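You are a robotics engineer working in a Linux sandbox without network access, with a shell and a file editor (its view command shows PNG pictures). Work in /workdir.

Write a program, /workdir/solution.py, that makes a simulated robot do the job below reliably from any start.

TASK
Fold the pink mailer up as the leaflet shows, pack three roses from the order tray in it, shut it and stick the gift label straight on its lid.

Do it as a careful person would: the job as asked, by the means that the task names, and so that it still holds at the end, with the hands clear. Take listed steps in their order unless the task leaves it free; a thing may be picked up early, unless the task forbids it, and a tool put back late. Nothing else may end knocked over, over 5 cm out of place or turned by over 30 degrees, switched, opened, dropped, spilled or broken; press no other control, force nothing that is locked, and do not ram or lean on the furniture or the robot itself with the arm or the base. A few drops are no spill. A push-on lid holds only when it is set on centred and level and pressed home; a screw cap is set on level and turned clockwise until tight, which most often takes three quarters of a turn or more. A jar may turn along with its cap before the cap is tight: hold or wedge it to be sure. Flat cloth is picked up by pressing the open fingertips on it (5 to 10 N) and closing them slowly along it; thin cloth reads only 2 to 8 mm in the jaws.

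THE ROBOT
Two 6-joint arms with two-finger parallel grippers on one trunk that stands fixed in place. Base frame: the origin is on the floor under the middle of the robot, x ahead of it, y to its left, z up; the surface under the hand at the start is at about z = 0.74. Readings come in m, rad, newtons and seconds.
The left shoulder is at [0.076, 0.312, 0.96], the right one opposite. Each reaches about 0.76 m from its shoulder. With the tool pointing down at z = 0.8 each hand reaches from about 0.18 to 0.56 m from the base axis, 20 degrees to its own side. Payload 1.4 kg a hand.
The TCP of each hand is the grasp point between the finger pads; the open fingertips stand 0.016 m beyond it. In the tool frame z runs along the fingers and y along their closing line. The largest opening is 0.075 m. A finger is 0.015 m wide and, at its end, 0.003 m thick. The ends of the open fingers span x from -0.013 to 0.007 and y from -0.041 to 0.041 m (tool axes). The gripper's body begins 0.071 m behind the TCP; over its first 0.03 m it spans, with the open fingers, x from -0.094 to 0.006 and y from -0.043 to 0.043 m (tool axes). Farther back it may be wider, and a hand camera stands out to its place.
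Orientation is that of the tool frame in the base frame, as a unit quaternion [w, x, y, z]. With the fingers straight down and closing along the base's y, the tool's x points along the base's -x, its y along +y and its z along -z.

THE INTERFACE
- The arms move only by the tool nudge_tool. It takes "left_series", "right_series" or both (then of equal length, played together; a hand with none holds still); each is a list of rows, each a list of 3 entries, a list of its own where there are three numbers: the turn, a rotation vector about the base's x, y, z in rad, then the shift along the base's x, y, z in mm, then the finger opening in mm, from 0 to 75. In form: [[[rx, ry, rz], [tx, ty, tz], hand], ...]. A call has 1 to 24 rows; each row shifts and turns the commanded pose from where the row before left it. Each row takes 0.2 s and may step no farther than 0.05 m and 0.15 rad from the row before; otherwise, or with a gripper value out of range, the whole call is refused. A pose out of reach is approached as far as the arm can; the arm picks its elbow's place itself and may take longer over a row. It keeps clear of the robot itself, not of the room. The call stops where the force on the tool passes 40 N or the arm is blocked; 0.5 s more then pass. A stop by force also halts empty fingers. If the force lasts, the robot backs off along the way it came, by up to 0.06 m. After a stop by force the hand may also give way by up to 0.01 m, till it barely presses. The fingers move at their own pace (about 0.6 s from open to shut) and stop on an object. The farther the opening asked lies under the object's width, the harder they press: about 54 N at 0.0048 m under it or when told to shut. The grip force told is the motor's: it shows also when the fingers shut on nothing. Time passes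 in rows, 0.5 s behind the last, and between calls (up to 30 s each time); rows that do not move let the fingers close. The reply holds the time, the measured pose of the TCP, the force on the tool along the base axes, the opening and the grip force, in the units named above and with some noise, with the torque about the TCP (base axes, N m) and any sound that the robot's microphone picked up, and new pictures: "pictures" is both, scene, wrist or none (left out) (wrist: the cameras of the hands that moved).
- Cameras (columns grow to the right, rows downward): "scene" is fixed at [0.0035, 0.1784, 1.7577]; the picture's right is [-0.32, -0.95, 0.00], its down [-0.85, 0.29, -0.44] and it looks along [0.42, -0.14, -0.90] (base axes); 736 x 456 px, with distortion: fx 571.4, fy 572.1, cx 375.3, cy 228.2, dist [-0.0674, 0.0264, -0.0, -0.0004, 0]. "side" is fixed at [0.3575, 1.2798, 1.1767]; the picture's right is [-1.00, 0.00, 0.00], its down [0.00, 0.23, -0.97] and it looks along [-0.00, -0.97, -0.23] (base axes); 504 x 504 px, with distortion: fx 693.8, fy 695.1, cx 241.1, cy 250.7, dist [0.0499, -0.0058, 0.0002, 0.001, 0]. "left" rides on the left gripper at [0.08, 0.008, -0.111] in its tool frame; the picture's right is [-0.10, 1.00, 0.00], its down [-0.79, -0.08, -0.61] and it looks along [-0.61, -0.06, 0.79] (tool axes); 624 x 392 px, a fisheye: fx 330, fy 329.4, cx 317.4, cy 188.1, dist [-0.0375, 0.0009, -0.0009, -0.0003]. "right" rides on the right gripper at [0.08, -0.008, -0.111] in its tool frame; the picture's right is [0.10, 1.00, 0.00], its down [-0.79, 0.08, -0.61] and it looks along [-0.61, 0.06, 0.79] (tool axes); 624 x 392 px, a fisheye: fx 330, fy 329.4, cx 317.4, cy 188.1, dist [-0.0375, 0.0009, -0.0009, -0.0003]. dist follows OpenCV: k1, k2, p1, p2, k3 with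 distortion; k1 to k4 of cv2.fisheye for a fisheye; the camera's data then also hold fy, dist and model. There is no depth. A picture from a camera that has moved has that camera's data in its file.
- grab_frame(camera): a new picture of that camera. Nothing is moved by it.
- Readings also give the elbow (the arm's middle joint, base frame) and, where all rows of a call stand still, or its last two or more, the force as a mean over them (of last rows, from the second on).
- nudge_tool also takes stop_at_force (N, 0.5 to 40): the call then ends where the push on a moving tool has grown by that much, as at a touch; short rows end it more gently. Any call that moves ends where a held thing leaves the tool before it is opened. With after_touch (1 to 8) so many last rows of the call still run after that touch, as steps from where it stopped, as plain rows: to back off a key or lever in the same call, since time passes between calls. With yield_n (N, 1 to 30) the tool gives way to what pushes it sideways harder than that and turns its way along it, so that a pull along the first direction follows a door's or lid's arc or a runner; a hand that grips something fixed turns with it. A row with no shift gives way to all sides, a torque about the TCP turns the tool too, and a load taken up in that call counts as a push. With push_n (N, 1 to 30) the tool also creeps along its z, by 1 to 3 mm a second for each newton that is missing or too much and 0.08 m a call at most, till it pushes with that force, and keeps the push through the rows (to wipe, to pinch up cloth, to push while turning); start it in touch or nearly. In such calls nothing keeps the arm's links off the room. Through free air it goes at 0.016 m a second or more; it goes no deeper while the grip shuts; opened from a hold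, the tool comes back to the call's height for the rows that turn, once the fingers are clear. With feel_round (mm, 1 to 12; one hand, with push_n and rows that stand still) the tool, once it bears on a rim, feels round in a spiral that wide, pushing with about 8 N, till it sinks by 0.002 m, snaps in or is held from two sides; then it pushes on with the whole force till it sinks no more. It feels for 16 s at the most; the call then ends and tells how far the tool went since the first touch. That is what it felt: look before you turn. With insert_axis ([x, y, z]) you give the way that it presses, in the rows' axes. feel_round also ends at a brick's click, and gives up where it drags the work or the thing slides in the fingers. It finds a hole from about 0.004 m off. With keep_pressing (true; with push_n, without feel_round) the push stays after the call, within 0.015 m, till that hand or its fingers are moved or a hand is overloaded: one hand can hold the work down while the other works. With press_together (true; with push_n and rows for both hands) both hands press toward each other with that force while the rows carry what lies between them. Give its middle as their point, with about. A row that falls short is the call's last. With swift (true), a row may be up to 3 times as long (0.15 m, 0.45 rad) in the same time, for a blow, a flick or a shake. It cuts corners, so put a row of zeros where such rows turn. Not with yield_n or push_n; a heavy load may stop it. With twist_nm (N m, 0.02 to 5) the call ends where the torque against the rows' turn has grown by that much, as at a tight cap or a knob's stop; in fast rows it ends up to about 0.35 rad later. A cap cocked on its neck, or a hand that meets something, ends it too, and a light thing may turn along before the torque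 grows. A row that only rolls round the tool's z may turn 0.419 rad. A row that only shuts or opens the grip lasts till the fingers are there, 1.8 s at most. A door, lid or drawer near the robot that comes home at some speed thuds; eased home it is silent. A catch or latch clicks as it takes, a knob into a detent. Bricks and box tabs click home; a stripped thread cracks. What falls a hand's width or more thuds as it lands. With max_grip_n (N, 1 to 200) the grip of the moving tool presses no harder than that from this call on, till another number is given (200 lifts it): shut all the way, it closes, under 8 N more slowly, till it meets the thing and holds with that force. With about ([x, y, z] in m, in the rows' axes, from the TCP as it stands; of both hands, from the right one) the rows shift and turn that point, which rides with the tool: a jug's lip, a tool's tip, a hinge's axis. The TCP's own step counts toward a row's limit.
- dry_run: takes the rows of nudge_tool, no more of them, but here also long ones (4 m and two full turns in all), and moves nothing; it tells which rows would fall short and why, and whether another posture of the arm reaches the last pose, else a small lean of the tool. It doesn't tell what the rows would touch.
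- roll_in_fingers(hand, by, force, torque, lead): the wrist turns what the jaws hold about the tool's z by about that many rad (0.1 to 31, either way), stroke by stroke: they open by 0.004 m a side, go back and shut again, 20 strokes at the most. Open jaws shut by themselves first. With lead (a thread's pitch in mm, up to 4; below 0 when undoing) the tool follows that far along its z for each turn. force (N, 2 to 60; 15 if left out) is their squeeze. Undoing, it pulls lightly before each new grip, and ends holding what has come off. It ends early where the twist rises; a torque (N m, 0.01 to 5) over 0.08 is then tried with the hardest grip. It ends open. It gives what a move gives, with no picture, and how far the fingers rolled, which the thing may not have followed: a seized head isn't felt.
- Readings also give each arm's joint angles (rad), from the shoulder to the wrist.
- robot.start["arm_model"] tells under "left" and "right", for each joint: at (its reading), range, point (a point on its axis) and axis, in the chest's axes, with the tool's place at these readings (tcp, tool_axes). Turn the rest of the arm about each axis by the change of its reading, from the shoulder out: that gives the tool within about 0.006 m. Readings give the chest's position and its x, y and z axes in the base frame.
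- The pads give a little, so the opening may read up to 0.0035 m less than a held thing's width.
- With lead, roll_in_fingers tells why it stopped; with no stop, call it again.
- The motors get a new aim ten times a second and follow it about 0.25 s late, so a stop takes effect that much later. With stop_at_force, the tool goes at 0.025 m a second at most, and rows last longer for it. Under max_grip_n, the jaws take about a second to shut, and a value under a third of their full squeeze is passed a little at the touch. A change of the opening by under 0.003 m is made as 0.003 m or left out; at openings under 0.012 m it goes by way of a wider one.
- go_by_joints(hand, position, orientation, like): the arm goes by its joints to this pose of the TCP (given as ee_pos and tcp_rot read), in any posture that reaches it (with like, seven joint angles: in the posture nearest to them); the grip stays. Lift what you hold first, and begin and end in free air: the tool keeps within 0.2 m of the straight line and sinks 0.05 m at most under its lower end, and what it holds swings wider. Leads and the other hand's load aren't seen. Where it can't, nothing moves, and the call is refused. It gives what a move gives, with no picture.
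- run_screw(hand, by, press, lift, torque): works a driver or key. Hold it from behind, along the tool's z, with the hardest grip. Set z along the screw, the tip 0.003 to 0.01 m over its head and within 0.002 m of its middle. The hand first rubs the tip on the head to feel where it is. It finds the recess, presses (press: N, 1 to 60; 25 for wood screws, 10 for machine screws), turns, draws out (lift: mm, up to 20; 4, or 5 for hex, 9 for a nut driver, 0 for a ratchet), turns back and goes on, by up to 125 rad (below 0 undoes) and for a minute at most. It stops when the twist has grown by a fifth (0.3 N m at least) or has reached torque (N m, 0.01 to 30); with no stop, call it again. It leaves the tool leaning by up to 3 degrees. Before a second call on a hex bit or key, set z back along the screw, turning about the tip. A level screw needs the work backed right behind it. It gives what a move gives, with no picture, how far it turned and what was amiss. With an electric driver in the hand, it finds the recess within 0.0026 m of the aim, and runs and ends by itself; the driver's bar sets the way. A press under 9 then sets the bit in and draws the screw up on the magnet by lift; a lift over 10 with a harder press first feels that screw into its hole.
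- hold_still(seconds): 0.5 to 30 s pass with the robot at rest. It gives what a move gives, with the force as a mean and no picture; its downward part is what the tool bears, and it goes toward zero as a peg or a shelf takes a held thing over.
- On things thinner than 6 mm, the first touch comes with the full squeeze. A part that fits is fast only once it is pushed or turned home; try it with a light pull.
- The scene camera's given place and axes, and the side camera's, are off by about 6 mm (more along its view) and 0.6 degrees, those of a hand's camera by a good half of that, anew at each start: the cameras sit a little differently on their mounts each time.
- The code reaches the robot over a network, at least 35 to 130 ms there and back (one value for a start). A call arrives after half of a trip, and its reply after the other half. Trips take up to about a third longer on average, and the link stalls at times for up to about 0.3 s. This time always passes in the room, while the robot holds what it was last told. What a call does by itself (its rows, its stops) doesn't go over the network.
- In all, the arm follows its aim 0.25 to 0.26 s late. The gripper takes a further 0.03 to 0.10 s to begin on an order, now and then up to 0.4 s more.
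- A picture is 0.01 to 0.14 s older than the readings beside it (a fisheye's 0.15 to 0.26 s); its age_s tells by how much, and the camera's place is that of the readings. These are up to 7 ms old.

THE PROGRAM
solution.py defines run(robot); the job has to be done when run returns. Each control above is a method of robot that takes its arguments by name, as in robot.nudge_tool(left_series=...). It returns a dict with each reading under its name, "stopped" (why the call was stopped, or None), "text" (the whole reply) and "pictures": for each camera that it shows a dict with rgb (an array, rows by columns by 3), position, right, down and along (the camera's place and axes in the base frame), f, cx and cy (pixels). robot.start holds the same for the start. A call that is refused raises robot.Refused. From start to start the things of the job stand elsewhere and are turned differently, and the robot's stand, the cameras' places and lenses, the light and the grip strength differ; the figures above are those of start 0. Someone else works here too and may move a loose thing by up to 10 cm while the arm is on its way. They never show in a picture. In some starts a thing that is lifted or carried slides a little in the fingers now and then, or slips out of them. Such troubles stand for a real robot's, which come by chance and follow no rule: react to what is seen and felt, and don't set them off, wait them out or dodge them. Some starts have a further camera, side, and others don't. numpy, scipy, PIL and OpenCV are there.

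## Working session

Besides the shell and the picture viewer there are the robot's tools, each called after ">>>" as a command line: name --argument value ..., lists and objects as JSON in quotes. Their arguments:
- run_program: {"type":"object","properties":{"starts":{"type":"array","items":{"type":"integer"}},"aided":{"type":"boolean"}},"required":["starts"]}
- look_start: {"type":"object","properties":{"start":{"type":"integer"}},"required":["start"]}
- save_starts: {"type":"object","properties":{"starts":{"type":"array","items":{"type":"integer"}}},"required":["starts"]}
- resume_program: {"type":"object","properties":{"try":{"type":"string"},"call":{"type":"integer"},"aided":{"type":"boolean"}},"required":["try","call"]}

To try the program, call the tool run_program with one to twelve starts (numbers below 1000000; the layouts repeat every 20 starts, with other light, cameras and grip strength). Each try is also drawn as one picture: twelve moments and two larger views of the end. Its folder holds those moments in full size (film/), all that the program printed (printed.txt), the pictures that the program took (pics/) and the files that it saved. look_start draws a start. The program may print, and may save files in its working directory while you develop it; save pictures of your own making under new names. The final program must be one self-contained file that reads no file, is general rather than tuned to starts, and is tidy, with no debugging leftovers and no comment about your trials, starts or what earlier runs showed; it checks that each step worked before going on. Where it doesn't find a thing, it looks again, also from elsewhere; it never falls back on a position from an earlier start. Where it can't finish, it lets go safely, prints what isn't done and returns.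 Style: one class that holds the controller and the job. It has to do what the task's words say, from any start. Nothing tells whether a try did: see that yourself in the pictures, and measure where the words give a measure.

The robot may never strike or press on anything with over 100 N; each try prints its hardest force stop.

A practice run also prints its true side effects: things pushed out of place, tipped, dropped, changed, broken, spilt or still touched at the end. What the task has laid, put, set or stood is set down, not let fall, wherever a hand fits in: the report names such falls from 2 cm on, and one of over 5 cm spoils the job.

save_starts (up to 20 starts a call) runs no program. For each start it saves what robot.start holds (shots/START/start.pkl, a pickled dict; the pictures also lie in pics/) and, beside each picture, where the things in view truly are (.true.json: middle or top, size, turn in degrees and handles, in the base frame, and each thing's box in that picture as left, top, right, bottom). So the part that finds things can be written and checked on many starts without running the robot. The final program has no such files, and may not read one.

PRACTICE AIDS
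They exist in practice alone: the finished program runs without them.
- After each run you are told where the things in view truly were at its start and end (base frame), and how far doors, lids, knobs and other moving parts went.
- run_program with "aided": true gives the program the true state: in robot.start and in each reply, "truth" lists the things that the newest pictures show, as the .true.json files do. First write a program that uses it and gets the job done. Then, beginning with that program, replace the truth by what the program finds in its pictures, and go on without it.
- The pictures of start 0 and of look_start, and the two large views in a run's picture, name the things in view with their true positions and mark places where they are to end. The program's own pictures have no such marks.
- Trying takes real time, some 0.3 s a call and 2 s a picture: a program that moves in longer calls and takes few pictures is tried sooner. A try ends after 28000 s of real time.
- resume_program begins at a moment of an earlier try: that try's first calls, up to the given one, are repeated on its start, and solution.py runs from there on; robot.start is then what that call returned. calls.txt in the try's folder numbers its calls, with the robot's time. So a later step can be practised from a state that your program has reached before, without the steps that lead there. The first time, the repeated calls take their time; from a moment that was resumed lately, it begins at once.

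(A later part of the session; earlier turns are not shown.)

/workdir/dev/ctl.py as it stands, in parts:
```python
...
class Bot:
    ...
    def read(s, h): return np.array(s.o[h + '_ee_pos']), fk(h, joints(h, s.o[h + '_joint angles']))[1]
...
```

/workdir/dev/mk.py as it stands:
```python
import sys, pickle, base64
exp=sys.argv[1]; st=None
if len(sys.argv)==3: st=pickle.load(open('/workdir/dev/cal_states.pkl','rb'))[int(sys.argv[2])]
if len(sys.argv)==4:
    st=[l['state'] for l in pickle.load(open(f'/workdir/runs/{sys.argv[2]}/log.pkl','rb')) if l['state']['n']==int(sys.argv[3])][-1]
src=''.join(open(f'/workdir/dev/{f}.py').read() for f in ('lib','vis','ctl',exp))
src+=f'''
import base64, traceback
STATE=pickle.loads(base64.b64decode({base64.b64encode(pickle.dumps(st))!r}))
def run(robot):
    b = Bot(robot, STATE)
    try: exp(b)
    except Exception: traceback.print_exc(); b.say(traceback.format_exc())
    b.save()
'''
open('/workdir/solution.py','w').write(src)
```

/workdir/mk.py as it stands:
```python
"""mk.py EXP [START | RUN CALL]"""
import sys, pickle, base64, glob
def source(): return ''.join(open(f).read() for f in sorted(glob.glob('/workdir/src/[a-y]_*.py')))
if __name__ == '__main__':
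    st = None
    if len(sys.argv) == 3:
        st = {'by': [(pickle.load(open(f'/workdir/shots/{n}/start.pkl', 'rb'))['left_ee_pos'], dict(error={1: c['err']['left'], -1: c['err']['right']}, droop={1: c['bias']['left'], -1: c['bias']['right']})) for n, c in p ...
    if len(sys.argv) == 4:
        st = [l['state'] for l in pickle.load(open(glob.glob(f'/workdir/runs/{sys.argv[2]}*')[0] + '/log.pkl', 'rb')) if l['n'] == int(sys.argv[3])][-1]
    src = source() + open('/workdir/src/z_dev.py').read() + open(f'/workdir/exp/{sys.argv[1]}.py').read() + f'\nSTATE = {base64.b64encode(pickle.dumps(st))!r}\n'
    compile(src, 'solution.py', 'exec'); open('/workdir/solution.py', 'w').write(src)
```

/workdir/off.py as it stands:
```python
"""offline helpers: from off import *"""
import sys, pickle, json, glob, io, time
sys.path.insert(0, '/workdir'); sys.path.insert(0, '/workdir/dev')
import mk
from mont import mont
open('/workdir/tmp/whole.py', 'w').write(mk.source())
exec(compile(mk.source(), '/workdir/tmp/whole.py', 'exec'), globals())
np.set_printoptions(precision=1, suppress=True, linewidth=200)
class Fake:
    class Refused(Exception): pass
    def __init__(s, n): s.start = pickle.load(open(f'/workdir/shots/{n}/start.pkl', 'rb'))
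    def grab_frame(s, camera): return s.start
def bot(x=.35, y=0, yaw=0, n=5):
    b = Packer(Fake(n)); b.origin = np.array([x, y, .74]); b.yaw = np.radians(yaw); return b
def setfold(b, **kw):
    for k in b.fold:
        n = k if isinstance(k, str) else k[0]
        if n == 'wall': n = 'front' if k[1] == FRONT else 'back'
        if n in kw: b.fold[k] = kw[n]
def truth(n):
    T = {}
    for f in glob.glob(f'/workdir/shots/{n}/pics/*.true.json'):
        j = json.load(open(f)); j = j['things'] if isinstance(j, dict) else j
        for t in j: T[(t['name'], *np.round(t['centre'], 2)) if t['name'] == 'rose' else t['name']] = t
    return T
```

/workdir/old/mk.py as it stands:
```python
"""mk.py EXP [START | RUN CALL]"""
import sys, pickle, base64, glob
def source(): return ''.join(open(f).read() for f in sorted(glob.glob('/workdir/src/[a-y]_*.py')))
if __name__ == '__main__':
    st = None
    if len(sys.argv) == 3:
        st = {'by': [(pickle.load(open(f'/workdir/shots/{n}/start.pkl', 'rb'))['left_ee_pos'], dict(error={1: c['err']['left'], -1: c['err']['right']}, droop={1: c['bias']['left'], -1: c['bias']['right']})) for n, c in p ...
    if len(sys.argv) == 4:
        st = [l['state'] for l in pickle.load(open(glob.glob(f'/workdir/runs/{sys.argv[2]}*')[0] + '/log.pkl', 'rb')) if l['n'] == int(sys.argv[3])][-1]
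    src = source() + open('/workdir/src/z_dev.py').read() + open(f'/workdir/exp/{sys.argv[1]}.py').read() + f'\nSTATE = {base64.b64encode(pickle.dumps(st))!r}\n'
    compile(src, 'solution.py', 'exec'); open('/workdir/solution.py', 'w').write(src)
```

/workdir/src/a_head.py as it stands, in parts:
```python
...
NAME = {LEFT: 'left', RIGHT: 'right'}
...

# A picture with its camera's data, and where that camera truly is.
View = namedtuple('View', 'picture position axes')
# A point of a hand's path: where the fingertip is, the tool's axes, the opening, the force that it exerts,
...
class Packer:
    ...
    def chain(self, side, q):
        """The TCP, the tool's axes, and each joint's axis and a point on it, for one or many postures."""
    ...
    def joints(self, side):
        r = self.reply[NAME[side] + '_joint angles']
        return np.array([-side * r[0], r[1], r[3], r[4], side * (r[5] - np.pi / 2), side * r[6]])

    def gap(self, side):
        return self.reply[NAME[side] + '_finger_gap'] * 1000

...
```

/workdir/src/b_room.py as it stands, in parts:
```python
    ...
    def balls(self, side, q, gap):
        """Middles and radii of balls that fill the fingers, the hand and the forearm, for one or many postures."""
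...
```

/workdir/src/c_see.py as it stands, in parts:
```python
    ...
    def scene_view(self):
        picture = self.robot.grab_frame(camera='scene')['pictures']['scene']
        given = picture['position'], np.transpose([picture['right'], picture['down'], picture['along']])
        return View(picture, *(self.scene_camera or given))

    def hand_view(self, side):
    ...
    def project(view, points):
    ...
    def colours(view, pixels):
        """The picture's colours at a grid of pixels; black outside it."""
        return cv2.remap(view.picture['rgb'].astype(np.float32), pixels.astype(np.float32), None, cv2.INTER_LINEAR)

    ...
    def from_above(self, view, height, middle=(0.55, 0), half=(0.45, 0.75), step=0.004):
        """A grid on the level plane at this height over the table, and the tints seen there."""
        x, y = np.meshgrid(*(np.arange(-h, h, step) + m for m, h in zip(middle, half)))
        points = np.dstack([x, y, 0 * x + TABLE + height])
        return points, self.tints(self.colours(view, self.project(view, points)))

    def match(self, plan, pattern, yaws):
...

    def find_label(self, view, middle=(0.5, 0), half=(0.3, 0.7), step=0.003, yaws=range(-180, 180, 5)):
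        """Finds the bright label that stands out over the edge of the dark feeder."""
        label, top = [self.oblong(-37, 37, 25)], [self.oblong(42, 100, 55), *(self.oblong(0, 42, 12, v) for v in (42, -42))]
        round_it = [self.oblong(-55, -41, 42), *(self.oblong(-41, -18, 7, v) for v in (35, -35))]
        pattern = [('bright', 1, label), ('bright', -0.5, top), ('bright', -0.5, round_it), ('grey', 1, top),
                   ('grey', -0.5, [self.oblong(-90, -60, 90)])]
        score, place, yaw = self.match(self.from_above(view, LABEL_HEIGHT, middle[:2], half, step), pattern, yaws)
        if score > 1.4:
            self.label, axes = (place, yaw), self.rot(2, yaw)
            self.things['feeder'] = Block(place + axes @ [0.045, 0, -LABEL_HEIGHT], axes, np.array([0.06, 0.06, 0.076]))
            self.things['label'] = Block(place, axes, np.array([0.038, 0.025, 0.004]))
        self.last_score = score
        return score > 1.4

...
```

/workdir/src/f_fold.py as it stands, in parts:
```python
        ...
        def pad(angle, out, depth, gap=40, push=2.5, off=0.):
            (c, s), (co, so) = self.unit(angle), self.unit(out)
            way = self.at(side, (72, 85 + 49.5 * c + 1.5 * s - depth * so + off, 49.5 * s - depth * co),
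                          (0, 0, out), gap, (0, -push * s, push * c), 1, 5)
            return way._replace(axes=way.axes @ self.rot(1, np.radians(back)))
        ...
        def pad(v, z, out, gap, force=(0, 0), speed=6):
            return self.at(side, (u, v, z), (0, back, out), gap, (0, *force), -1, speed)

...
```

```bash
cd /workdir && cat src/f_fold.py src/z_dev.py; cat tmp/t1.py
```

```text
    # ------------------------------------------------------------------ paths for folding

    @staticmethod
    def unit(degrees):
        return np.cos(np.radians(degrees)), np.sin(np.radians(degrees))

    def turned(self, way, axis, angle, pivot):
        """This Way, turned about an axis of the mailer's frame through the pivot."""
        frame = self.rot(2, self.yaw)
        turn, pivot = frame @ self.rot(axis, np.radians(angle)) @ frame.T, self.to_base(pivot)
        return way._replace(point=pivot + turn @ (way.point - pivot), axes=turn @ way.axes, force=turn @ way.force)

    def swung(self, way, end, angle):
        """This Way, turned along with the front or back wall."""
        return self.turned(way, 1, -end * angle, (54 * end, 0, 1.5))

    @staticmethod
    def eased(way, rise=0., speed=6):
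        """This Way without its force, and higher by so many mm."""
        return way._replace(point=way.point + [0, 0, rise / 1000], force=np.zeros(3), speed=speed)

    def path_press(self, side, u, v, turn, push):
        return [self.at(side, (u, v, 80), turn), self.at(side, (u, v, 14), turn), self.at(side, (u, v, 3), turn, speed=4),
                self.at(side, (u, v, 3), turn, force=(0, 0, -push), speed=4)]

    def release(self, side, rise=90):
        way = self.way[side]
        self.go(side, self.eased(way), self.eased(way, 12), self.eased(way, rise, 25))

    def path_pry_ear(self, side, force=8.5):
        """One fingertip pushes on the cut edge of the flat back ear and takes it up by friction."""
        turn, u = (0, 0, 12), 77

        def edge(angle, push, lift, radius=49.5):
            c, s = self.unit(angle)
            return self.at(side, (u, 85 + radius * c, radius * s), turn, 50,
                           (0, -push * c - lift * s, lift * c - push * s), 1, 4)
        return [self.at(side, (u, 142, 70), turn, 50, finger=1), self.at(side, (u, 142, 12), turn, 50, finger=1),
                edge(0, 0, -2, 57), *(edge(0, force * share, -2) for share in (.12, .25, .45, .6, .8, 1, 1)),
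                *(edge(angle, np.interp(angle, (20, 50), (force, 6)), min(2, angle / 9)) for angle in range(4, 56, 4)),
                edge(45, 2, 1), self.at(side, (u, 142, 35), turn, 50, finger=1, speed=8)]

    def path_grip_ear(self, side, angle, back=8):
        """The outer finger slides down behind the lifted back ear and stands it up; then the fingers shut on it."""
        def pad(angle, out, depth, gap=40, push=2.5, off=0.):
            (c, s), (co, so) = self.unit(angle), self.unit(out)
            way = self.at(side, (72, 85 + 49.5 * c + 1.5 * s - depth * so + off, 49.5 * s - depth * co),
                          (0, 0, out), gap, (0, -push * s, push * c), 1, 5)
            return way._replace(axes=way.axes @ self.rot(1, np.radians(back)))
        depth = min(20, 49.5 * self.unit(angle)[1] - 1)
        return [pad(angle, 25, depth, push=0, off=8), pad(angle, 25, depth, push=0),
                *(pad(angle + (60 - angle) * share, 25, depth + (28 - depth) * share) for share in (.25, .5, .75, 1)),
                pad(65, 25, 28, 26, 1), pad(65, 25, 28, 14, 1), pad(65, 25, 28, 0, 1, -1.5)]

    def path_flatten_ear(self, side):
        """The shut fingers press the back ear flat again."""
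        def tip(angle, push, off=4):
            point = self.spot(('ear', BACK, LEFT), (78, 118, off), {('ear', BACK, LEFT): angle})
            return self.at(side, point, (0, -20, 0), 0, (0, 0, -push), speed=8)
        return [self.eased(tip(45, 0, 12), 45, 25), tip(45, 0, 12), tip(20, 2), tip(-8, 3), tip(15, 0),
                self.eased(tip(15, 0), 70, 25)]

    def path_turn_lid_over(self, side, start, back=-25):
        """The shut fingers go under the lifted tuck's side, swing the lid right over onto the base and press it."""
        def tip(angle, v=50, push=1., speed=16):
            c, s = self.unit(angle)
            radius, share = np.interp(angle, (85, 130), (180, 92)), np.clip(angle / 100, 0, 1)
            force = np.array([-s, -1.6 * (1 - share), c]) - 0.6 * (85 < angle < 150) * np.array([c, 0, s])
            return self.at(side, (54 + radius * c + 3 * s, v - 25 * share ** 3, 3 + radius * s),
                           (0, back * (1 - share), np.interp(angle, (110, 170), (45, 15))), 0,
                           push * 270 / radius * force, speed=speed)
        return [tip(start + 15, 135, 0, 30), tip(start - 6, 115, 0, 20), tip(start - 6, 65, 0),
                tip(start + 3, 55, 0.6, 6), *(tip(angle) for angle in np.linspace(start + 12, 168, 14)),
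                tip(176, push=3, speed=5)]

    def on_wall(self, side, angle, gap=0, height=25, push=0, tilt=0, speed=12):
        """The Way at which the fingers straddle the front wall; the base may be tilted about the back crease."""
        way = self.at(side, (-54, 30 + 0.7 * height, height), (-90, 0, 35), gap, speed=speed)
        way, (c, s) = self.swung(way, FRONT, angle - 90), self.unit(tilt)
        return way._replace(point=way.point + self.to_base((108 - 108 * c, 0, 108 * s)) - self.origin,
                            force=np.array([0., 0., -push]))

    def on_lid(self, side, angle, v=40, radius=135, push=0., speed=10):
        """The Way at which the shut fingers touch the inside of the lid, in line with the back wall."""
        c, s = self.unit(angle)
        return self.at(side, (54 + radius * c - 5 * s, v, radius * s + 5 * c), (0, -35 + (90 - angle) / 4, 35),
                       force=(push * s, 0, -push * c), speed=speed)

    def path_fold_ear(self, side, end, goal=162, radius=34):
        """The shut fingers push a standing wall's ear round its crease, toward the wall's inner face."""
        ear, wall = ('ear', end, LEFT), self.fold['wall', end]
        stages = (-25, 0, 25, 50, 100, 150)
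        turns = {BACK: [(5, 5, 38), (5, 5, 40), (5, -3, 42), (15, -13, 40), (45, -30, 30), (50, -40, 25)],
                 FRONT: [(30, 5, 15), (30, 0, 15), (30, -8, 15), (35, -15, 15), (35, -22, 15), (10, -17, 15)]}[end]
        walls = {BACK: (wall, 88, 90, 90, 90, 88), FRONT: [wall] * 6}[end]

        def tip(angle, push=0.3, radius=radius, speed=8):
            *turn, lean = [np.interp(angle, stages, column) for column in (*np.transpose(turns), walls)]
            point, ahead = self.spot(ear, [(80 * end, 85 + radius, -4), (80 * end, 85 + radius, -3)],
                                     {ear: angle, ('wall', end): lean})
            return self.at(side, point, turn, 0, (ahead - point - [0, 0, angle > 100]) * push, speed=speed)
        start = self.fold['ear', end, side]
        return [self.eased(tip(start - 15, 0, 90), 60, 30), tip(start - 20, 0, 72, 20), tip(start - 28, 0, speed=15),
                *(tip(angle) for angle in np.linspace(start, goal, 10)), tip(goal, 1.5), tip(goal, 1.5),
                tip(goal * .75, 0), tip(goal * .45, 0), tip(goal * .3, 0, 60), self.eased(tip(goal * .3, 0, 90), 60, 25)]

    def path_roll(self, side, back=-25, u=-12):
        """The shut fingers raise a lifted side flap and roll it over; they open, straddle it and pinch it home."""
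        def pad(v, z, out, gap, force=(0, 0), speed=6):
            return self.at(side, (u, v, z), (0, back, out), gap, (0, *force), -1, speed)

        def on_flap(angles, radius, out, gap, push, inward=0.):
            fold = {(part, LEFT): angle for part, angle in zip(('outer', 'top', 'inner'), angles)}
            _, v, z = self.spot(('inner', LEFT), (0, 152.1 + radius, -3), fold)
            c, s = self.unit(sum(angles))
            return pad(v, z, out, gap, (-push * s - inward, push * c))
        start = np.array([15, 0, 0])
        path = [pad(222, 70, 30, 0, speed=30), pad(215, 10, 30, 0, speed=12), pad(203, 10, 30, 0, (-1, 0)),
                pad(202, 12, 30, 0, (-2, 0.5))]
        path += [on_flap(start + share * ([80, 35, 10] - start), 42, 30 - 15 * share, 0, 1, 1.5 - 1.5 * share)
                 for share in np.linspace(.15, 1, 6)]
        path += [on_flap(angles, 37, out, 56, 3, 1) for angles, out in
                 (((88, 35, 12), 13), ((90, 40, 20), 11), ((90, 45, 30), 8), ((90, 50, 40), 5))]
        path += [pad(50, 45, 0, 56, (0, -5), 5), pad(52, 20, 0, 56, (2, -3), 5)]
        path += [pad(85 - gap / 2, 20, 0, gap, (0, -2), 5) for gap in (46, 38, 30, 22, 15, 0)]
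        return path

    def path_right_wall(self, side, goal=102):
        """The shut fingers reach behind the tuck and push the standing lid and back wall forward."""
        def tip(angle, v=45, speed=12):
            return self.at(side, self.spot('lid', (232, v, -4), {('wall', BACK): angle}), (60, 5, 40), speed=speed)
        start = self.fold['wall', BACK] - 14
        return [self.eased(tip(start, 170), 40, 30), self.eased(tip(start), 15, 20), tip(85), tip(goal, speed=6),
                tip(goal), tip(72, speed=8), self.eased(tip(72, 170), 20, 25)]

    def aside(self, side):
        """A hand's waiting place, clear of the mailer however it is folded."""
        return self.at(side, (10, 205, 180), (10, 0, 25))

    def path_fold_wing(self, side):
        """One of the open fingers pushes the upright lid's wing right round; then both pinch it against the lid."""
        wing = ('wing', LEFT)

        def pad(angle, gap=70, push=1., radius=36, speed=8):
            lid = self.fold['lid'] + np.interp(angle, (-10, 10, 40, 80), (0, 8, 8, 0))
            at, ahead = self.spot(wing, [(162, 76.4 + radius, -4), (162, 76.4 + radius, -3)], {wing: angle, 'lid': lid})
            return self.at(side, at, (90, 0, 50), gap, (ahead - at) * push, 1, speed)
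        return [pad(-20, push=0, radius=90, speed=30), pad(-35, push=0, speed=15), pad(0, push=0.5),
                *(pad(angle, push=np.interp(angle, (45, 90), (1.6, 1))) for angle in range(15, 136, 15)),
                pad(145, 52), pad(152, 36), pad(160, 22), pad(170, 12), pad(188, 0, 0)]

    def on_tuck(self, side, lid, tuck, gap=0, radius=33, speed=10):
        """The Way at which the fingers straddle the tuck from its tip."""
        way = self.at(side, (0, 0, 0), (90, 0, 30), gap, speed=speed)
        way = self.turned(way, 1, 90 - self.fold['wall', BACK] - lid - tuck, (0, 0, 0))
        return way._replace(point=self.to_base(self.spot('tuck', (215.5 + radius, 25 * side, 1.5),
                                                         {'lid': lid, 'tuck': tuck})))

    def on_wing(self, side, angle, gap=0, out=35, draw=0, speed=10):
        """The Way at which the fingers straddle a wing of the upright lid, or are drawn back from there."""
        c, s = self.unit(out)
        way = self.turned(self.at(side, (0, 0, 0), (-90, 0, out), gap, speed=speed), 2, side * angle, (0, 0, 0))
        way = self.turned(way, 1, 90 - self.fold['wall', BACK] - self.fold['lid'], (0, 0, 0))
        point = (170 + draw * c, side * (108 + draw * s), 1.5)
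        return way._replace(point=self.to_base(self.spot(('wing', side), point, {('wing', side): angle})))

    def on_ridge(self, side, lid, tuck, gap, push=0., off=1., radius=27, speed=6):
        """The Way at which the front fingertip bears on the tuck's outer face, with the other one behind the lid."""
        point = self.spot('tuck', (215.5 + radius, 8, -off), {'lid': lid, 'tuck': tuck})
        c, s = self.unit(lid)
        return self.at(side, point, (-90, min(0, 37 - lid), 30), gap, (push * s, 0, -push * c), -1, speed)

import pickle, base64, traceback, time
np.set_printoptions(precision=3, suppress=True, linewidth=200)
TN = {'front wall': ('wall', FRONT), 'back wall': ('wall', BACK), 'lid': 'lid'}
for _s, _n in NAME.items():
    TN.update({_n + ' front ear': ('ear', FRONT, _s), _n + ' back ear': ('ear', BACK, _s), _n + ' outer wall': ('outer', _s), _n + ' wall top': ('top', _s), _n + ' inner wall': ('inner', _s), _n + ' lid wing': ('wing', _s)})
SHORT = {v: ''.join(w[0] for w in k.split()) for k, v in TN.items()}; SHORT['tuck'] = 'tk'
class Spy:
    def __init__(s, robot, dev): s.__dict__.update(r=robot, d=dev)
    def __getattr__(s, name):
        f = getattr(s.r, name)
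        if name in ('start', 'Refused'): return f
        def call(**kw):
            o = f(**kw); s.d.n += 1; s.d.note(o)
            if name != 'dry_run':
                extra = [l for l in o['text'].split('\n') if not l.startswith(('t:', 'left_', 'right_', 'chest', 'stops so far', 'left joints', 'right joints'))]
                if extra and name != 'grab_frame': s.d.say('   !!', str(extra)[:300])
            return o
        return call
class Dev(Packer):
    def __init__(s, robot, state):
        s.txt = open('log.txt', 'w'); s.n = 0; s.log = []; s.true = {}; s.shown = {}; s.things = {}
        super().__init__(robot); s.robot = Spy(robot, s)
        if state: s.__dict__.update(state)
        s.note(robot.start)
    def say(s, *a): print(*a, file=s.txt, flush=True)
    def note(s, o):
        roses = []
        for t in o.get('truth') or []:
            s.things[t['name']] = t
            if t['name'] == 'rose': roses.append(t)
            if 'now' in t and t['name'].startswith('pink mailer '): s.true[TN.get(t['name'][12:], 'tuck')] = t['now']
        if roses: s.things['roses'] = roses
        if o.get('truth'):
            s.last_truth = o['truth']; T = {t['name'][12:]: t for t in o['truth'] if t['name'].startswith('pink mailer')}
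            m = T.get('')
            if m and abs(m['tilt']) < 2:
                y = np.radians(m['yaw'] + 90); U = np.array([np.cos(y), np.sin(y), 0])
                def uz(n): p = (np.array(T[n]['pivot']) - m['centre']) * 1000; return complex(p @ U, p[2])
                if 'back wall' not in T:
                    for n in ('left back ear', 'right back ear', 'lid'):
                        if n in T: s.true['wall', BACK] = np.degrees(np.angle(uz(n) - 54))
                if 'front wall' not in T:
                    for n in ('left front ear', 'right front ear'):
                        if n in T: s.true['wall', FRONT] = np.degrees(np.angle(-np.conj(uz(n) + 54)))
                if 'lid' not in T:
                    w = np.exp(1j * np.radians(s.true.get(('wall', BACK), 0)))
                    for n in ('left lid wing', 'right lid wing', 'tuck flap'):
                        if n in T: s.true['lid'] = np.degrees(np.angle((uz(n) - 54 - 57.3 * w) / w))
    def news(s):
        now = {SHORT[k]: round(v) for k, v in s.true.items()}
        m = s.things.get('pink mailer')
        if m: now['box'] = (*np.round(s.to_mailer(np.array(m['centre']))[:2]).astype(int).tolist(), round(m['yaw'] + 90 - np.degrees(s.yaw)), m['tilt'])
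        out = ' '.join(f'{k}={v}' for k, v in sorted(now.items()) if s.shown.get(k, 0) != v); s.shown = now
        return out
    def state(s): return pickle.loads(pickle.dumps({k: ({a: tuple(b) for a, b in v.items()} if k == 'way' else v) for k, v in s.__dict__.items() if k not in ('robot', 'reply', 'log', 'txt')}))
    def mark(s, tag, **kw): s.log.append(dict(tag=tag, n=s.n, state=s.state(), reply={k: v for k, v in s.reply.items() if k != 'pictures'}, **kw))
    def move(s, paths, hold=0, tag='', **options):
        if not tag:
            low = {}; fold = {**s.fold, **s.true}
            for st in s.sample(paths):
                for h, w in st.items():
                    B = s.balls(h, s.posture(h, w)[0], w.gap)
                    for k in CREASES: low[SHORT[k]] = min(low.get(SHORT[k], 99), round(s.off_panel(B, k, fold)))
            tag = 'near(' + ' '.join(f'{k}:{v}' for k, v in low.items() if v < 10) + ')'
        ok = super().move(paths, hold, **options); t = s.news()
        for h, p in paths.items():
            tip = s.tip(h); r = lambda x: np.round(x).astype(int).tolist()
            s.say(f"{s.n} {tag} {NAME[h][0]} {r(tip)} d={r(tip - s.to_mailer(p[-1].point))} F={r(np.array(s.reply[NAME[h] + '_contact_force']) @ s.rot(2, s.yaw))} g={s.gap(h):.1f} {t}".replace(', ', ',')); t = ''
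        s.mark(tag); return ok
    def snap(s, cam, tag='snap'):
        o = s.robot.grab_frame(camera=cam); s.say(s.n, 'snap', cam, s.news()); s.mark(tag, pictures=dict(o['pictures'])); return o
    def sync(s):
        T = {t['name']: t for t in s.last_truth}; m = T.get('pink mailer') or s.things['pink mailer']
        K = {'front wall': (-54, 0), 'back wall': (54, 0), 'left outer wall': (0, 88.3), 'right outer wall': (0, -88.3)}
        a = [(0, 0)]; b = [m['centre'][:2]]
        for k, v in K.items():
            if 'pink mailer ' + k in T: a.append(v); b.append(T['pink mailer ' + k]['pivot'][:2])
        a = np.array(a) / 1000 @ [1, 1j]; b = np.array(b) @ [1, 1j]
        y = np.angle(np.sum((b - b.mean()) * np.conj(a - a.mean())) + 0.003 * np.exp(1j * np.radians(m['yaw'] + 90)))
        c = b.mean() - a.mean() * np.exp(1j * y)
        s.origin, s.yaw = np.array([c.real, c.imag, 0.74]), y; s.fold.update(s.true)
def run(robot):
    st = pickle.loads(base64.b64decode(STATE))
    if st and 'by' in st: st = min(st['by'], key=lambda x: np.linalg.norm(np.subtract(x[0], robot.start['left_ee_pos'])))[1]
    if st and 'way' in st: st['way'] = {k: Way(*v) for k, v in st['way'].items()}
    b = Exp(robot, st)
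    if st and 'way' not in st:
        for h in NAME: b.restart_path(h)
    try: b.exp()
    except Exception: b.say(traceback.format_exc())
    pickle.dump(b.log, open('log.pkl', 'wb'))
from off import *
ims = []
for n in range(20):
    b = bot(n=n); v = b.scene_view(); T = truth(n); m = T['pink mailer']; t0 = time.time(); r = b.find_blank(v); o = f'{n} '
    b.origin = np.r_[m['centre'][:2], .74]
    if r: o += f"{1000 * (r[0] - m['centre'])[:2]} {np.degrees(r[1]) - m['yaw'] - 90:.0f} "
    ok = b.survey(v); l = T['gift label']
    if b.label: o += f"label {1000 * (b.label[0] - l['centre'])[:2]} {np.degrees(b.label[1]) - l['yaw'] - 90:.0f}"
    print(o, round(b.last_score, 2), len(b.roses), ok, round(time.time() - t0, 1))
    im = v.picture['rgb'][..., ::-1].copy()
    for k, t in b.things.items():
        c = np.array([[-1, -1, -1], [-1, 1, -1], [-1, 1, -.06], [-1, -1, -.06]] if k == 'leaflet' else [[1, 1, 1], [1, -1, 1], [-1, -1, 1], [-1, 1, 1]])
        if k != 'trunk': cv2.polylines(im, [np.int32(b.project(v, t.middle + c * t.half @ t.axes.T))], True, (0, 255, 0), 2)
    ims.append(im)
mont(ims, 'tmp/a.png', 5, 368, 228)
```

```bash
cd /workdir && sed -i "s#sys.path.insert(0, '/workdir/dev')#sys.path.append('/workdir/dev')#" off.py && time ./py tmp/t1.py
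```

```text
0 [-13.  14.] -2 label [-103. -295.] -87 2.53 3 False 1.5
1 [ 4. -2.] 0 label [ 262. -294.] -60 2.1 1 True 1.5
2 [2. 4.] -1 label [-327. 1067.] 116 2.13 3 True 1.6
3 [10. 12.] -1 label [12. 11.] 1 2.0 3 True 1.5
4 [17. -4.] -2 label [ 304. 1068.] -3 1.76 3 True 1.6
5 [1. 8.] 0 label [-46. 872.] 66 2.13 3 True 1.6
6 [ 3. -1.] 0 label [129. 571.] -99 1.76 3 False 1.6
7 [6. 6.] -1 label [-183. 1110.] 136 1.99 3 True 1.5
8 [4. 1.] 1 label [-208.  857.] 66 2.73 3 True 1.6
9 [-10.  22.] -4 label [ 6. -1.] 5 2.19 2 True 1.6
10 [2. 1.] -1 label [ 61. 872.] 63 2.25 3 True 1.6
11 [-10.   4.] -1 label [-10.   6.] 2 1.7 3 True 1.5
12 [-4. -2.] -1 label [-214. -182.] -109 2.64 3 True 1.6
13 [-3. -8.] 0 label [-311. -209.] -145 2.09 3 True 1.5
14 [ 12. -16.] 3 label [ 13. 983.] -122 2.26 3 True 1.6
15 [-3. 16.] -1 label [356. 843.] 111 2.07 0 False 1.5
16 [11.  4.] -1 label [ -40. -305.] -108 2.33 3 True 1.6
17 [-1.  9.] 1 label [-187. 1001.] 163 2.34 3 True 1.5
18 [3. 1.] 0 label [112. 883.] 53 1.97 3 True 1.5
19 [ 2. 11.] -1 label [-154. -289.] -67 2.46 2 True 1.5
real	0m31.669s
user	0m31.434s
sys	0m0.190s
```

View /workdir/tmp/a.png

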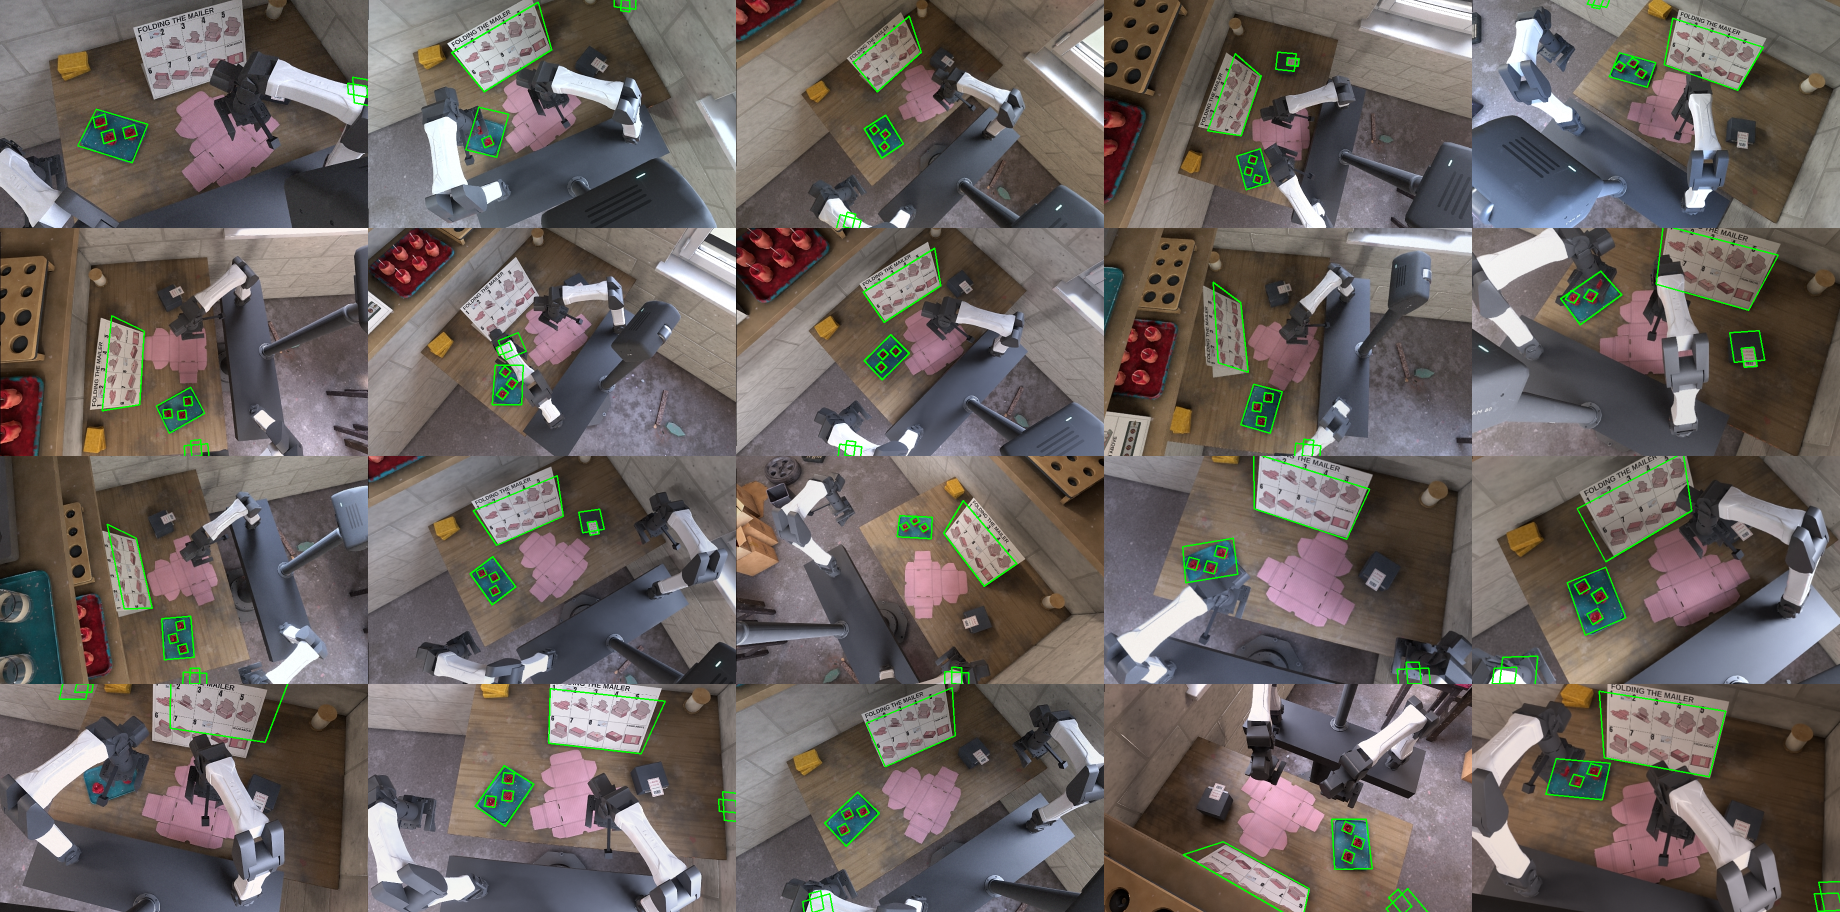

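```bash
cd /workdir && python3 - <<'E'
import re
p='src/a_head.py'; s=open(p).read()
s=s.replace("""# A picture with its camera's data, and where that camera truly is.
View = namedtuple('View', 'picture position axes')""","""# A picture with its camera's data, where that camera truly is, and the pixels that the robot hides.
View = namedtuple('View', 'picture position axes hidden', defaults=[None])""")
open(p,'w').write(s)
p='src/c_see.py'; s=open(p).read()
s=s.replace("""        return View(picture, *(self.scene_camera or given))
""","""        return self.masked(View(picture, *(self.scene_camera or given)), NAME)

    def masked(self, view, sides):
        \"\"\"The View with the pixels marked that these arms may hide.\"\"\"
        hidden = np.zeros(view.picture['rgb'].shape[:2], np.uint8)
        for side in sides:
            q = self.joints(side)
            middles, radii = self.balls(side, q, self.gap(side))
            middles, radii = np.vstack([middles, np.linspace(*self.chain(side, q)[3][1:3], 6)]), np.r_[radii, [0.05] * 6]
            distance = np.linalg.norm(middles - view.position, axis=1)
            for pixel, size in zip(self.project(view, middles), view.picture['f'] * (radii + 0.014) / distance):
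                cv2.circle(hidden, np.int32(np.clip(pixel, -9999, 9999)), int(size), 1, -1)
        return view._replace(hidden=hidden > 0)
""")
s=s.replace("""        return points, self.tints(self.colours(view, self.project(view, points)))
""","""        pixels = self.project(view, points)
        rgb = self.colours(view, pixels)
        rgb[~self.visible(view, pixels)] = 80, 65, 50
        return points, self.tints(rgb)
""")
s=s.replace("""    @staticmethod
    def tints(rgb):""","""    @staticmethod
    def visible(view, pixels):
        column, row = np.moveaxis(np.int32(np.clip(pixels + 1.5, 0, np.add(view.hidden.shape[::-1], 1))), -1, 0)
        return np.pad(~view.hidden, 1)[row, column]

    @staticmethod
    def tints(rgb):""")
s=s.replace("and the tints seen there.","and the tints seen there (wood if hidden).")
s=s.replace("def find_label(self, view, middle=(0.5, 0), half=(0.3, 0.7), step=0.003, yaws=range(-180, 180, 5)):","def find_label(self, view, middle=(0.52, -0.35), half=(0.3, 0.35), step=0.003, yaws=range(-70, 71, 4)):")
open(p,'w').write(s)
E
time ./py tmp/t1.py
```

```text
0 [-13.  14.] -2 label [ -98. -301.] 15 1.89 3 True 1.1
1 [ 4. -2.] 0 label [ 0. -3.] 0 1.89 0 False 1.1
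2 [2. 4.] -1 label [-1. -4.] 1 1.96 3 True 1.1
3 label [11. 11.] 1 2.01 3 True 1.0
4 [ 9. 12.] -2 label [ 15. -12.] -1 1.69 3 True 1.0
5 [1. 8.] 0 label [-2. 11.] -2 1.98 3 True 1.0
6 [ 3. -1.] 0 label [257. 178.] 3 1.43 2 True 1.0
7 [ 6. 10.] -1 label [5. 6.] 0 1.92 3 True 1.1
8 [4. 5.] 1 label [7. 5.] -2 1.93 3 True 1.1
9 label [ 5. -1.] 5 2.18 0 False 1.0
10 [2. 5.] -1 label [3. 2.] -2 1.92 3 True 1.0
11 [-10.   4.] -1 label [-11.   6.] 0 1.71 3 True 1.0
12 [-4. -2.] -1 label [-2. -8.] 2 1.99 3 True 1.0
13 [-3. -8.] 0 label [ 0. -5.] 2 1.51 0 False 1.1
14 [ 16. -12.] 3 label [ -57. -229.] -72 1.6 3 True 1.0
15  1.33 0 False 1.0
16 [11.  4.] -1 label [13.  1.] 0 1.49 3 True 1.0
17 [-1.  9.] 1 label [331.  29.] 60 1.41 3 True 1.1
18 [3. 1.] 0 label [-285.  328.] -77 1.63 3 True 1.0
19 label [ 4. 11.] -10 1.49 0 False 1.0
real	0m21.606s
user	0m21.619s
sys	0m0.114s
```

View /workdir/tmp/a.png

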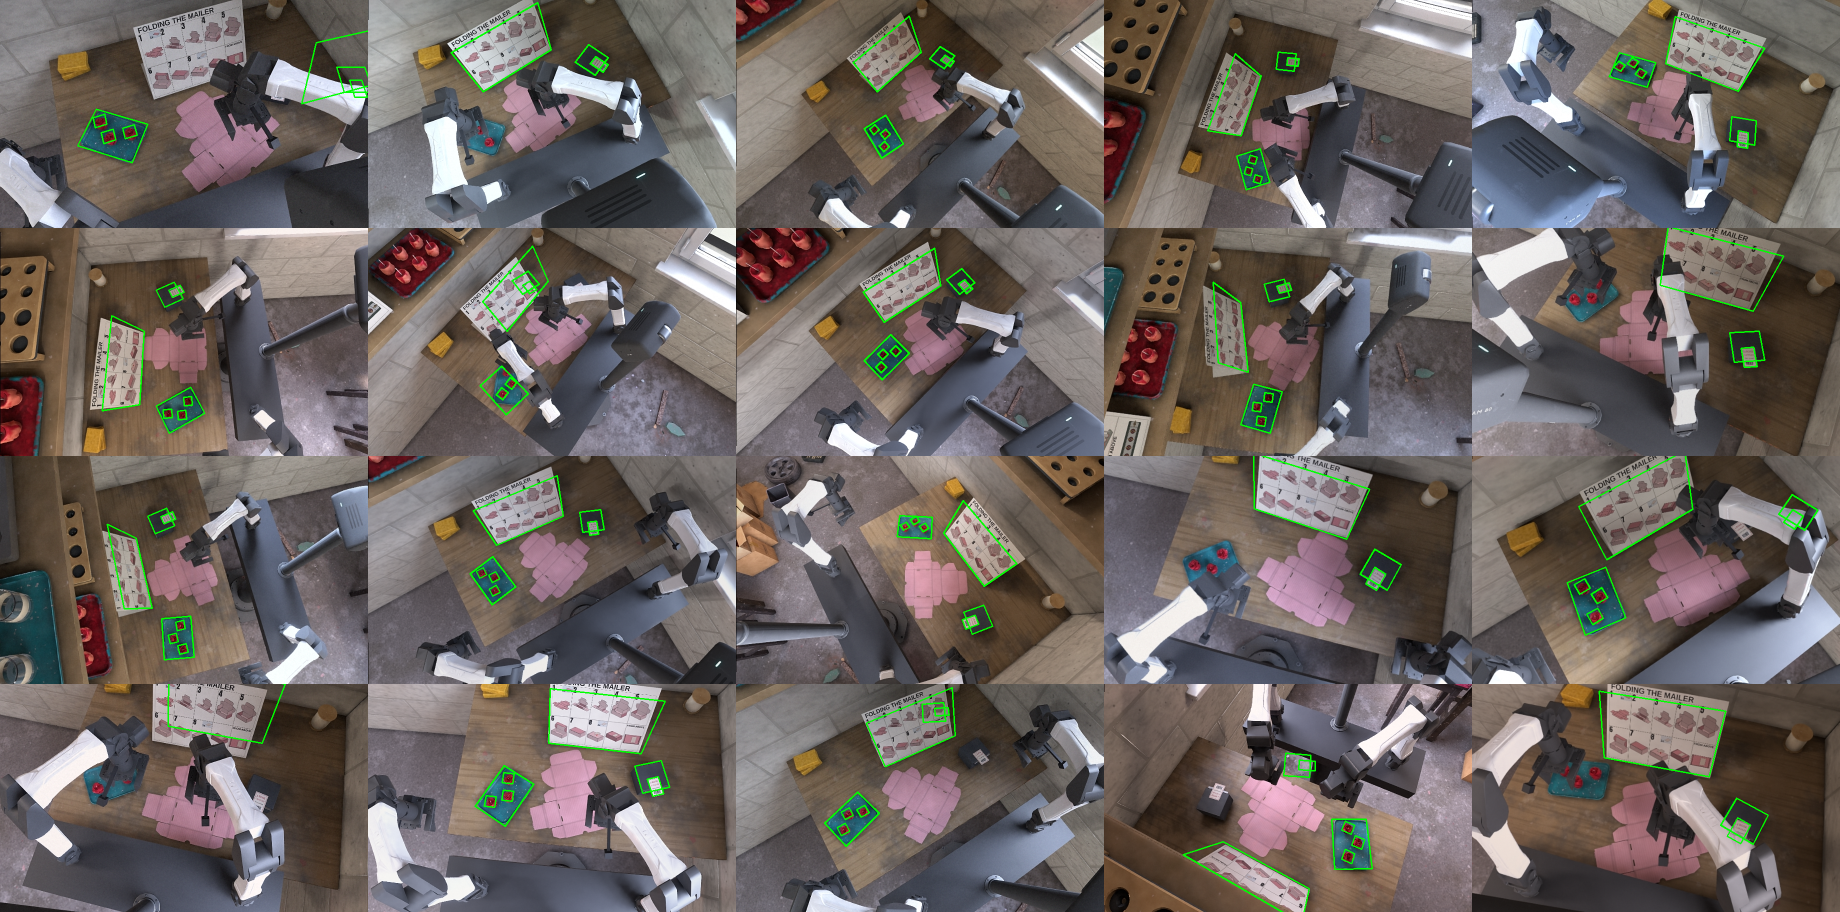

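```bash
cd /workdir && cat dev/vis.py | head -60; python3 - <<'E'
import pickle
s=pickle.load(open('/workdir/shots/5/start.pkl','rb')); print(s.keys()); print({k:v for k,v in s['pictures']['left'].items() if k!='rgb'})
L=pickle.load(open('/workdir/runs/068_start5/log.pkl','rb'))
for t in L[-1]['state']['last_truth']: print(t)
E
```

```text
from scipy.optimize import least_squares
def cam_pose(pic): return np.array(pic['position'], float), Rot.from_matrix(np.array([pic['right'], pic['down'], pic['along']], float).T).as_matrix()
def project(pic, X):
    d = pic['dist']; x, y, z = X[..., 0], X[..., 1], X[..., 2]
    if pic['model'] == 'fisheye':
        r = np.hypot(x, y) + 1e-12; t = np.arctan2(r, z); t2 = t * t
        k = t * (1 + t2 * (d[0] + t2 * (d[1] + t2 * (d[2] + t2 * d[3])))) / r
        a, b = x * k, y * k
    else:
        a, b = x / z, y / z; r2 = a * a + b * b; k = 1 + r2 * (d[0] + r2 * (d[1] + r2 * d[4]))
        a, b = a * k + 2 * d[2] * a * b + d[3] * (r2 + 2 * a * a), b * k + d[2] * (r2 + 2 * b * b) + 2 * d[3] * a * b
    return np.stack([pic['f'] * a + pic['cx'], pic['fy'] * b + pic['cy']], -1)
def true_pose(truth):
    T = {t['name']: t for t in truth}; m = T['pink mailer']
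    K = {'front wall': (-54, 0), 'back wall': (54, 0), 'left outer wall': (0, 88.3), 'right outer wall': (0, -88.3)}
    if all(abs(t.get('now', 0)) < 2 for t in truth):
        K.update({'left inner wall': (0, 152.1), 'right inner wall': (0, -152.1), 'left wall top': (0, 145.3), 'right wall top': (0, -145.3), 'left front ear': (-83.3, 85), 'right front ear': (-83.3, -85), 'left back ear': (83.3, 85), 'right back ear': (83.3, -85), 'lid': (111.3, 0)})
    a = [(0, 0)]; b = [m['centre'][:2]]
    for k, v in K.items():
        if 'pink mailer ' + k in T: a.append(v); b.append(T['pink mailer ' + k]['pivot'][:2])
    a = np.array(a) / 1000 @ [1, 1j]; b = np.array(b) @ [1, 1j]
    y0 = rad(m['yaw'] + 90)
    y = np.angle(np.sum((b - b.mean()) * np.conj(a - a.mean())) + 0.003 * np.exp(1j * y0))
    c = b.mean() - a.mean() * np.exp(1j * y)
    return np.array([c.real, c.imag, 0.74]), y
HALF = [(-110.7, 11), (-110.7, 85), (-109, 85.1), (-107, 110), (-92, 134.5), (-60, 134.5), (-55, 134.6), (-55, 145.3), (-51, 145.4), (-51, 152), (-48.5, 207), (48.5, 207), (51, 152), (51, 145.4), (55, 145.3), (55, 134.6), (60, 134.5), (92, 134.5), (107, 110), (109, 85),
        (114, 82), (121, 96), (136, 111), (158, 125), (192, 125), (207, 78), (215.5, 77.5), (215.6, 73), (247, 72), (256, 69), (263, 62), (266.5, 52), (266.5, 0)]
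def samples(poly, step, closed=False):
    P = np.array(poly, float); Q = np.roll(P, -1, 0)
    if not closed: P, Q = P[:-1], Q[:-1]
    X, N = [], []
    for a, b in zip(P, Q):
        L = np.linalg.norm(b - a)
        if L < 7: continue
        t = (b - a) / L
        for s in np.linspace(3, L - 3, max(1, int(L / step))): X.append(a + t * s); N.append([-t[1], t[0]])
    return np.array(X), np.array(N)
def flat_model(step=4):
    X, N = samples(HALF, step)
    for s in (1, -1):
        for u in (20, 24, 28, 32, 36):
            X = np.vstack([X, [s * u, 79.2], [s * u, 83.8]]); N = np.vstack([N, [0, 1], [0, -1]])
    X = np.vstack([X, X * [1, -1]]); N = np.vstack([N, N * [1, -1]])
    return np.c_[X / 1000, np.full(len(X), 0.0025)], np.c_[N, np.zeros(len(N))]
def find_edges(pic, uv, n, reach):
    im = pic['rgb'].astype(np.float32); H, W = im.shape[:2]
    t = np.arange(-reach - 3, reach + 3.01, 0.5)
    g = (uv[:, None] + n[:, None] * t[None, :, None]).astype(np.float32)
    c = cv2.remap(im, g[..., 0], g[..., 1], cv2.INTER_LINEAR, borderMode=cv2.BORDER_REPLICATE)
    f = c[..., 0] + c[..., 2] - 2 * c[..., 1]; s = c.sum(-1) + 20
    d = (f[:, 3:-9] + f[:, 4:-8] + f[:, 5:-7] - f[:, 7:-5] - f[:, 8:-4] - f[:, 9:-3]) / 3
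    r = f / s
    ok = (r[:, :-12] > 0.08) & (r[:, :-12] < 0.35) & (s[:, 12:] > 0.33 * s[:, :-12])
    sc = d / s[:, :-12] * ok
    i = np.clip(np.argmax(sc * (1 - 0.3 * np.abs(t[6:-6]) / reach), 1), 1, sc.shape[1] - 2); k = np.arange(len(uv))
    a, b, e = d[k, i - 1], d[k, i], d[k, i + 1]
    off = t[6:-6][i] + 0.5 * np.clip(0.5 * (a - e) / np.minimum(a - 2 * b + e, -1e-6), -1, 1)
    q = uv + n * off[:, None]
    return q, (sc[k, i] > 0.035) & (q[:, 0] > 3) & (q[:, 0] < W - 4) & (q[:, 1] > 3) & (q[:, 1] < H - 4)
def fit_flat(pic, p, R, reaches=(40, 30, 20, 12, 6, 3, 3)):
dict_keys(['stopped', 'text', 't', 'left_ee_pos', 'left_tcp_rot', 'left_contact_force', 'left_torque', 'left_finger_gap', 'left_grip_force', 'left_joint angles', 'left_elbow', 'right_ee_pos', 'right_tcp_rot', 'right_contact_force', 'right_torque', 'right_finger_gap', 'right_grip_force', 'right_joint angles', 'right_elbow', 'chest position', 'chest axes', 'pictures', 'arm_model'])
{'position': array([0.172 , 0.4817, 1.1092]), 'right': array([ 0.0883,  0.9961, -0.0044]), 'down': array([ 0.7951, -0.0677,  0.6028]), 'along': array([ 0.6001, -0.0568, -0.7979]), 'f': 330.0, 'cx': 317.4, 'cy': 188.1, 'fy': 329.4, 'dist': array([-0.0375,  0.0009, -0.0009, -0.0003]), 'model': 'fisheye', 'age_s': 0.213}
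{'name': 'pink mailer', 'centre': [0.402, 0.023, 0.741], 'size': [0.176, 0.108, 0.003], 'yaw': -94.0, 'tilt': 0, 'foot_top_z': [0.74, 0.743]}
{'name': 'gift label', 'centre': [0.406, 0.017, 0.798], 'size': [0.05, 0.075, 0.0], 'yaw': -94.0, 'tilt': 3, 'foot_top_z': [0.796, 0.8]}
{'name': 'pink mailer left wall top', 'centre': [0.408, 0.108, 0.799], 'moves': 'turns', 'axis': [1.0, -0.07, 0.0], 'pivot': [0.408, 0.112, 0.799], 'now': 80.8, 'shut_open': [90.0, 0.0]}
{'name': 'pink mailer right wall top', 'centre': [0.396, -0.062, 0.799], 'moves': 'turns', 'axis': [-1.0, 0.07, 0.0], 'pivot': [0.396, -0.065, 0.799], 'now': 80.8, 'shut_open': [90.0, 0.0]}
{'name': 'order tray', 'centre': [0.441, 0.28, 0.746], 'size': [0.16, 0.22, 0.013], 'yaw': -63.0, 'tilt': 0, 'foot_top_z': [0.74, 0.753]}
{'name': 'pink mailer left outer wall', 'centre': [0.408, 0.111, 0.77], 'moves': 'turns', 'axis': [1.0, -0.07, 0.0], 'pivot': [0.408, 0.111, 0.741], 'now': 89.6, 'shut_open': [90.0, 0.0]}
{'name': 'pink mailer right outer wall', 'centre': [0.396, -0.065, 0.77], 'moves': 'turns', 'axis': [-1.0, 0.07, 0.0], 'pivot': [0.396, -0.065, 0.741], 'now': 89.6, 'shut_open': [90.0, 0.0]}
{'name': 'pink mailer left inner wall', 'centre': [0.408, 0.104, 0.772], 'handles': [[0.408, 0.104, 0.751]], 'moves': 'turns', 'axis': [1.0, -0.07, 0.0], 'pivot': [0.408, 0.105, 0.8], 'now': 98.4, 'shut_open': [90.0, 0.0]}
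{'name': 'pink mailer left lid wing', 'centre': [0.408, 0.099, 0.775], 'handles': [[0.398, 0.098, 0.756]], 'moves': 'turns', 'axis': [-1.0, 0.07, -0.04], 'pivot': [0.409, 0.1, 0.796], 'now': 93.1, 'shut_open': [90.0, 0.0]}
{'name': 'pink mailer right inner wall', 'centre': [0.396, -0.058, 0.772], 'handles': [[0.396, -0.058, 0.751]], 'moves': 'turns', 'axis': [-1.0, 0.07, 0.0], 'pivot': [0.396, -0.059, 0.8], 'now': 98.4, 'shut_open': [90.0, 0.0]}
{'name': 'pink mailer right lid wing', 'centre': [0.397, -0.052, 0.775], 'handles': [[0.387, -0.05, 0.756]], 'moves': 'turns', 'axis': [1.0, -0.07, 0.04], 'pivot': [0.399, -0.054, 0.796], 'now': 93.8, 'shut_open': [90.0, 0.0]}
{'name': 'pink mailer left front ear', 'centre': [0.377, 0.11, 0.769], 'handles': [[0.396, 0.109, 0.765]], 'moves': 'turns', 'axis': [0.01, 0.0, -1.0], 'pivot': [0.354, 0.111, 0.771], 'now': 89.6, 'shut_open': [90.0, 0.0]}
{'name': 'pink mailer lid', 'centre': [0.402, 0.023, 0.796], 'moves': 'turns', 'axis': [-0.07, -1.0, 0.0], 'pivot': [0.455, 0.019, 0.798], 'now': 91.4, 'shut_open': [90.0, 0.0]}
{'name': 'label feeder', 'centre': [0.461, -0.387, 0.777], 'size': [0.12, 0.118, 0.075], 'yaw': -66.0, 'tilt': 0, 'foot_top_z': [0.74, 0.815]}
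{'name': 'pink mailer back wall', 'centre': [0.455, 0.019, 0.77], 'moves': 'turns', 'axis': [-0.07, -1.0, 0.0], 'pivot': [0.456, 0.019, 0.741], 'now': 91.2, 'shut_open': [90.0, 0.0]}
{'name': 'pink mailer tuck flap', 'centre': [0.351, 0.027, 0.769], 'handles': [[0.351, 0.027, 0.752]], 'moves': 'turns', 'axis': [-0.07, -1.0, 0.0], 'pivot': [0.35, 0.027, 0.794], 'now': 88.2, 'shut_open': [90.0, 0.0]}
```

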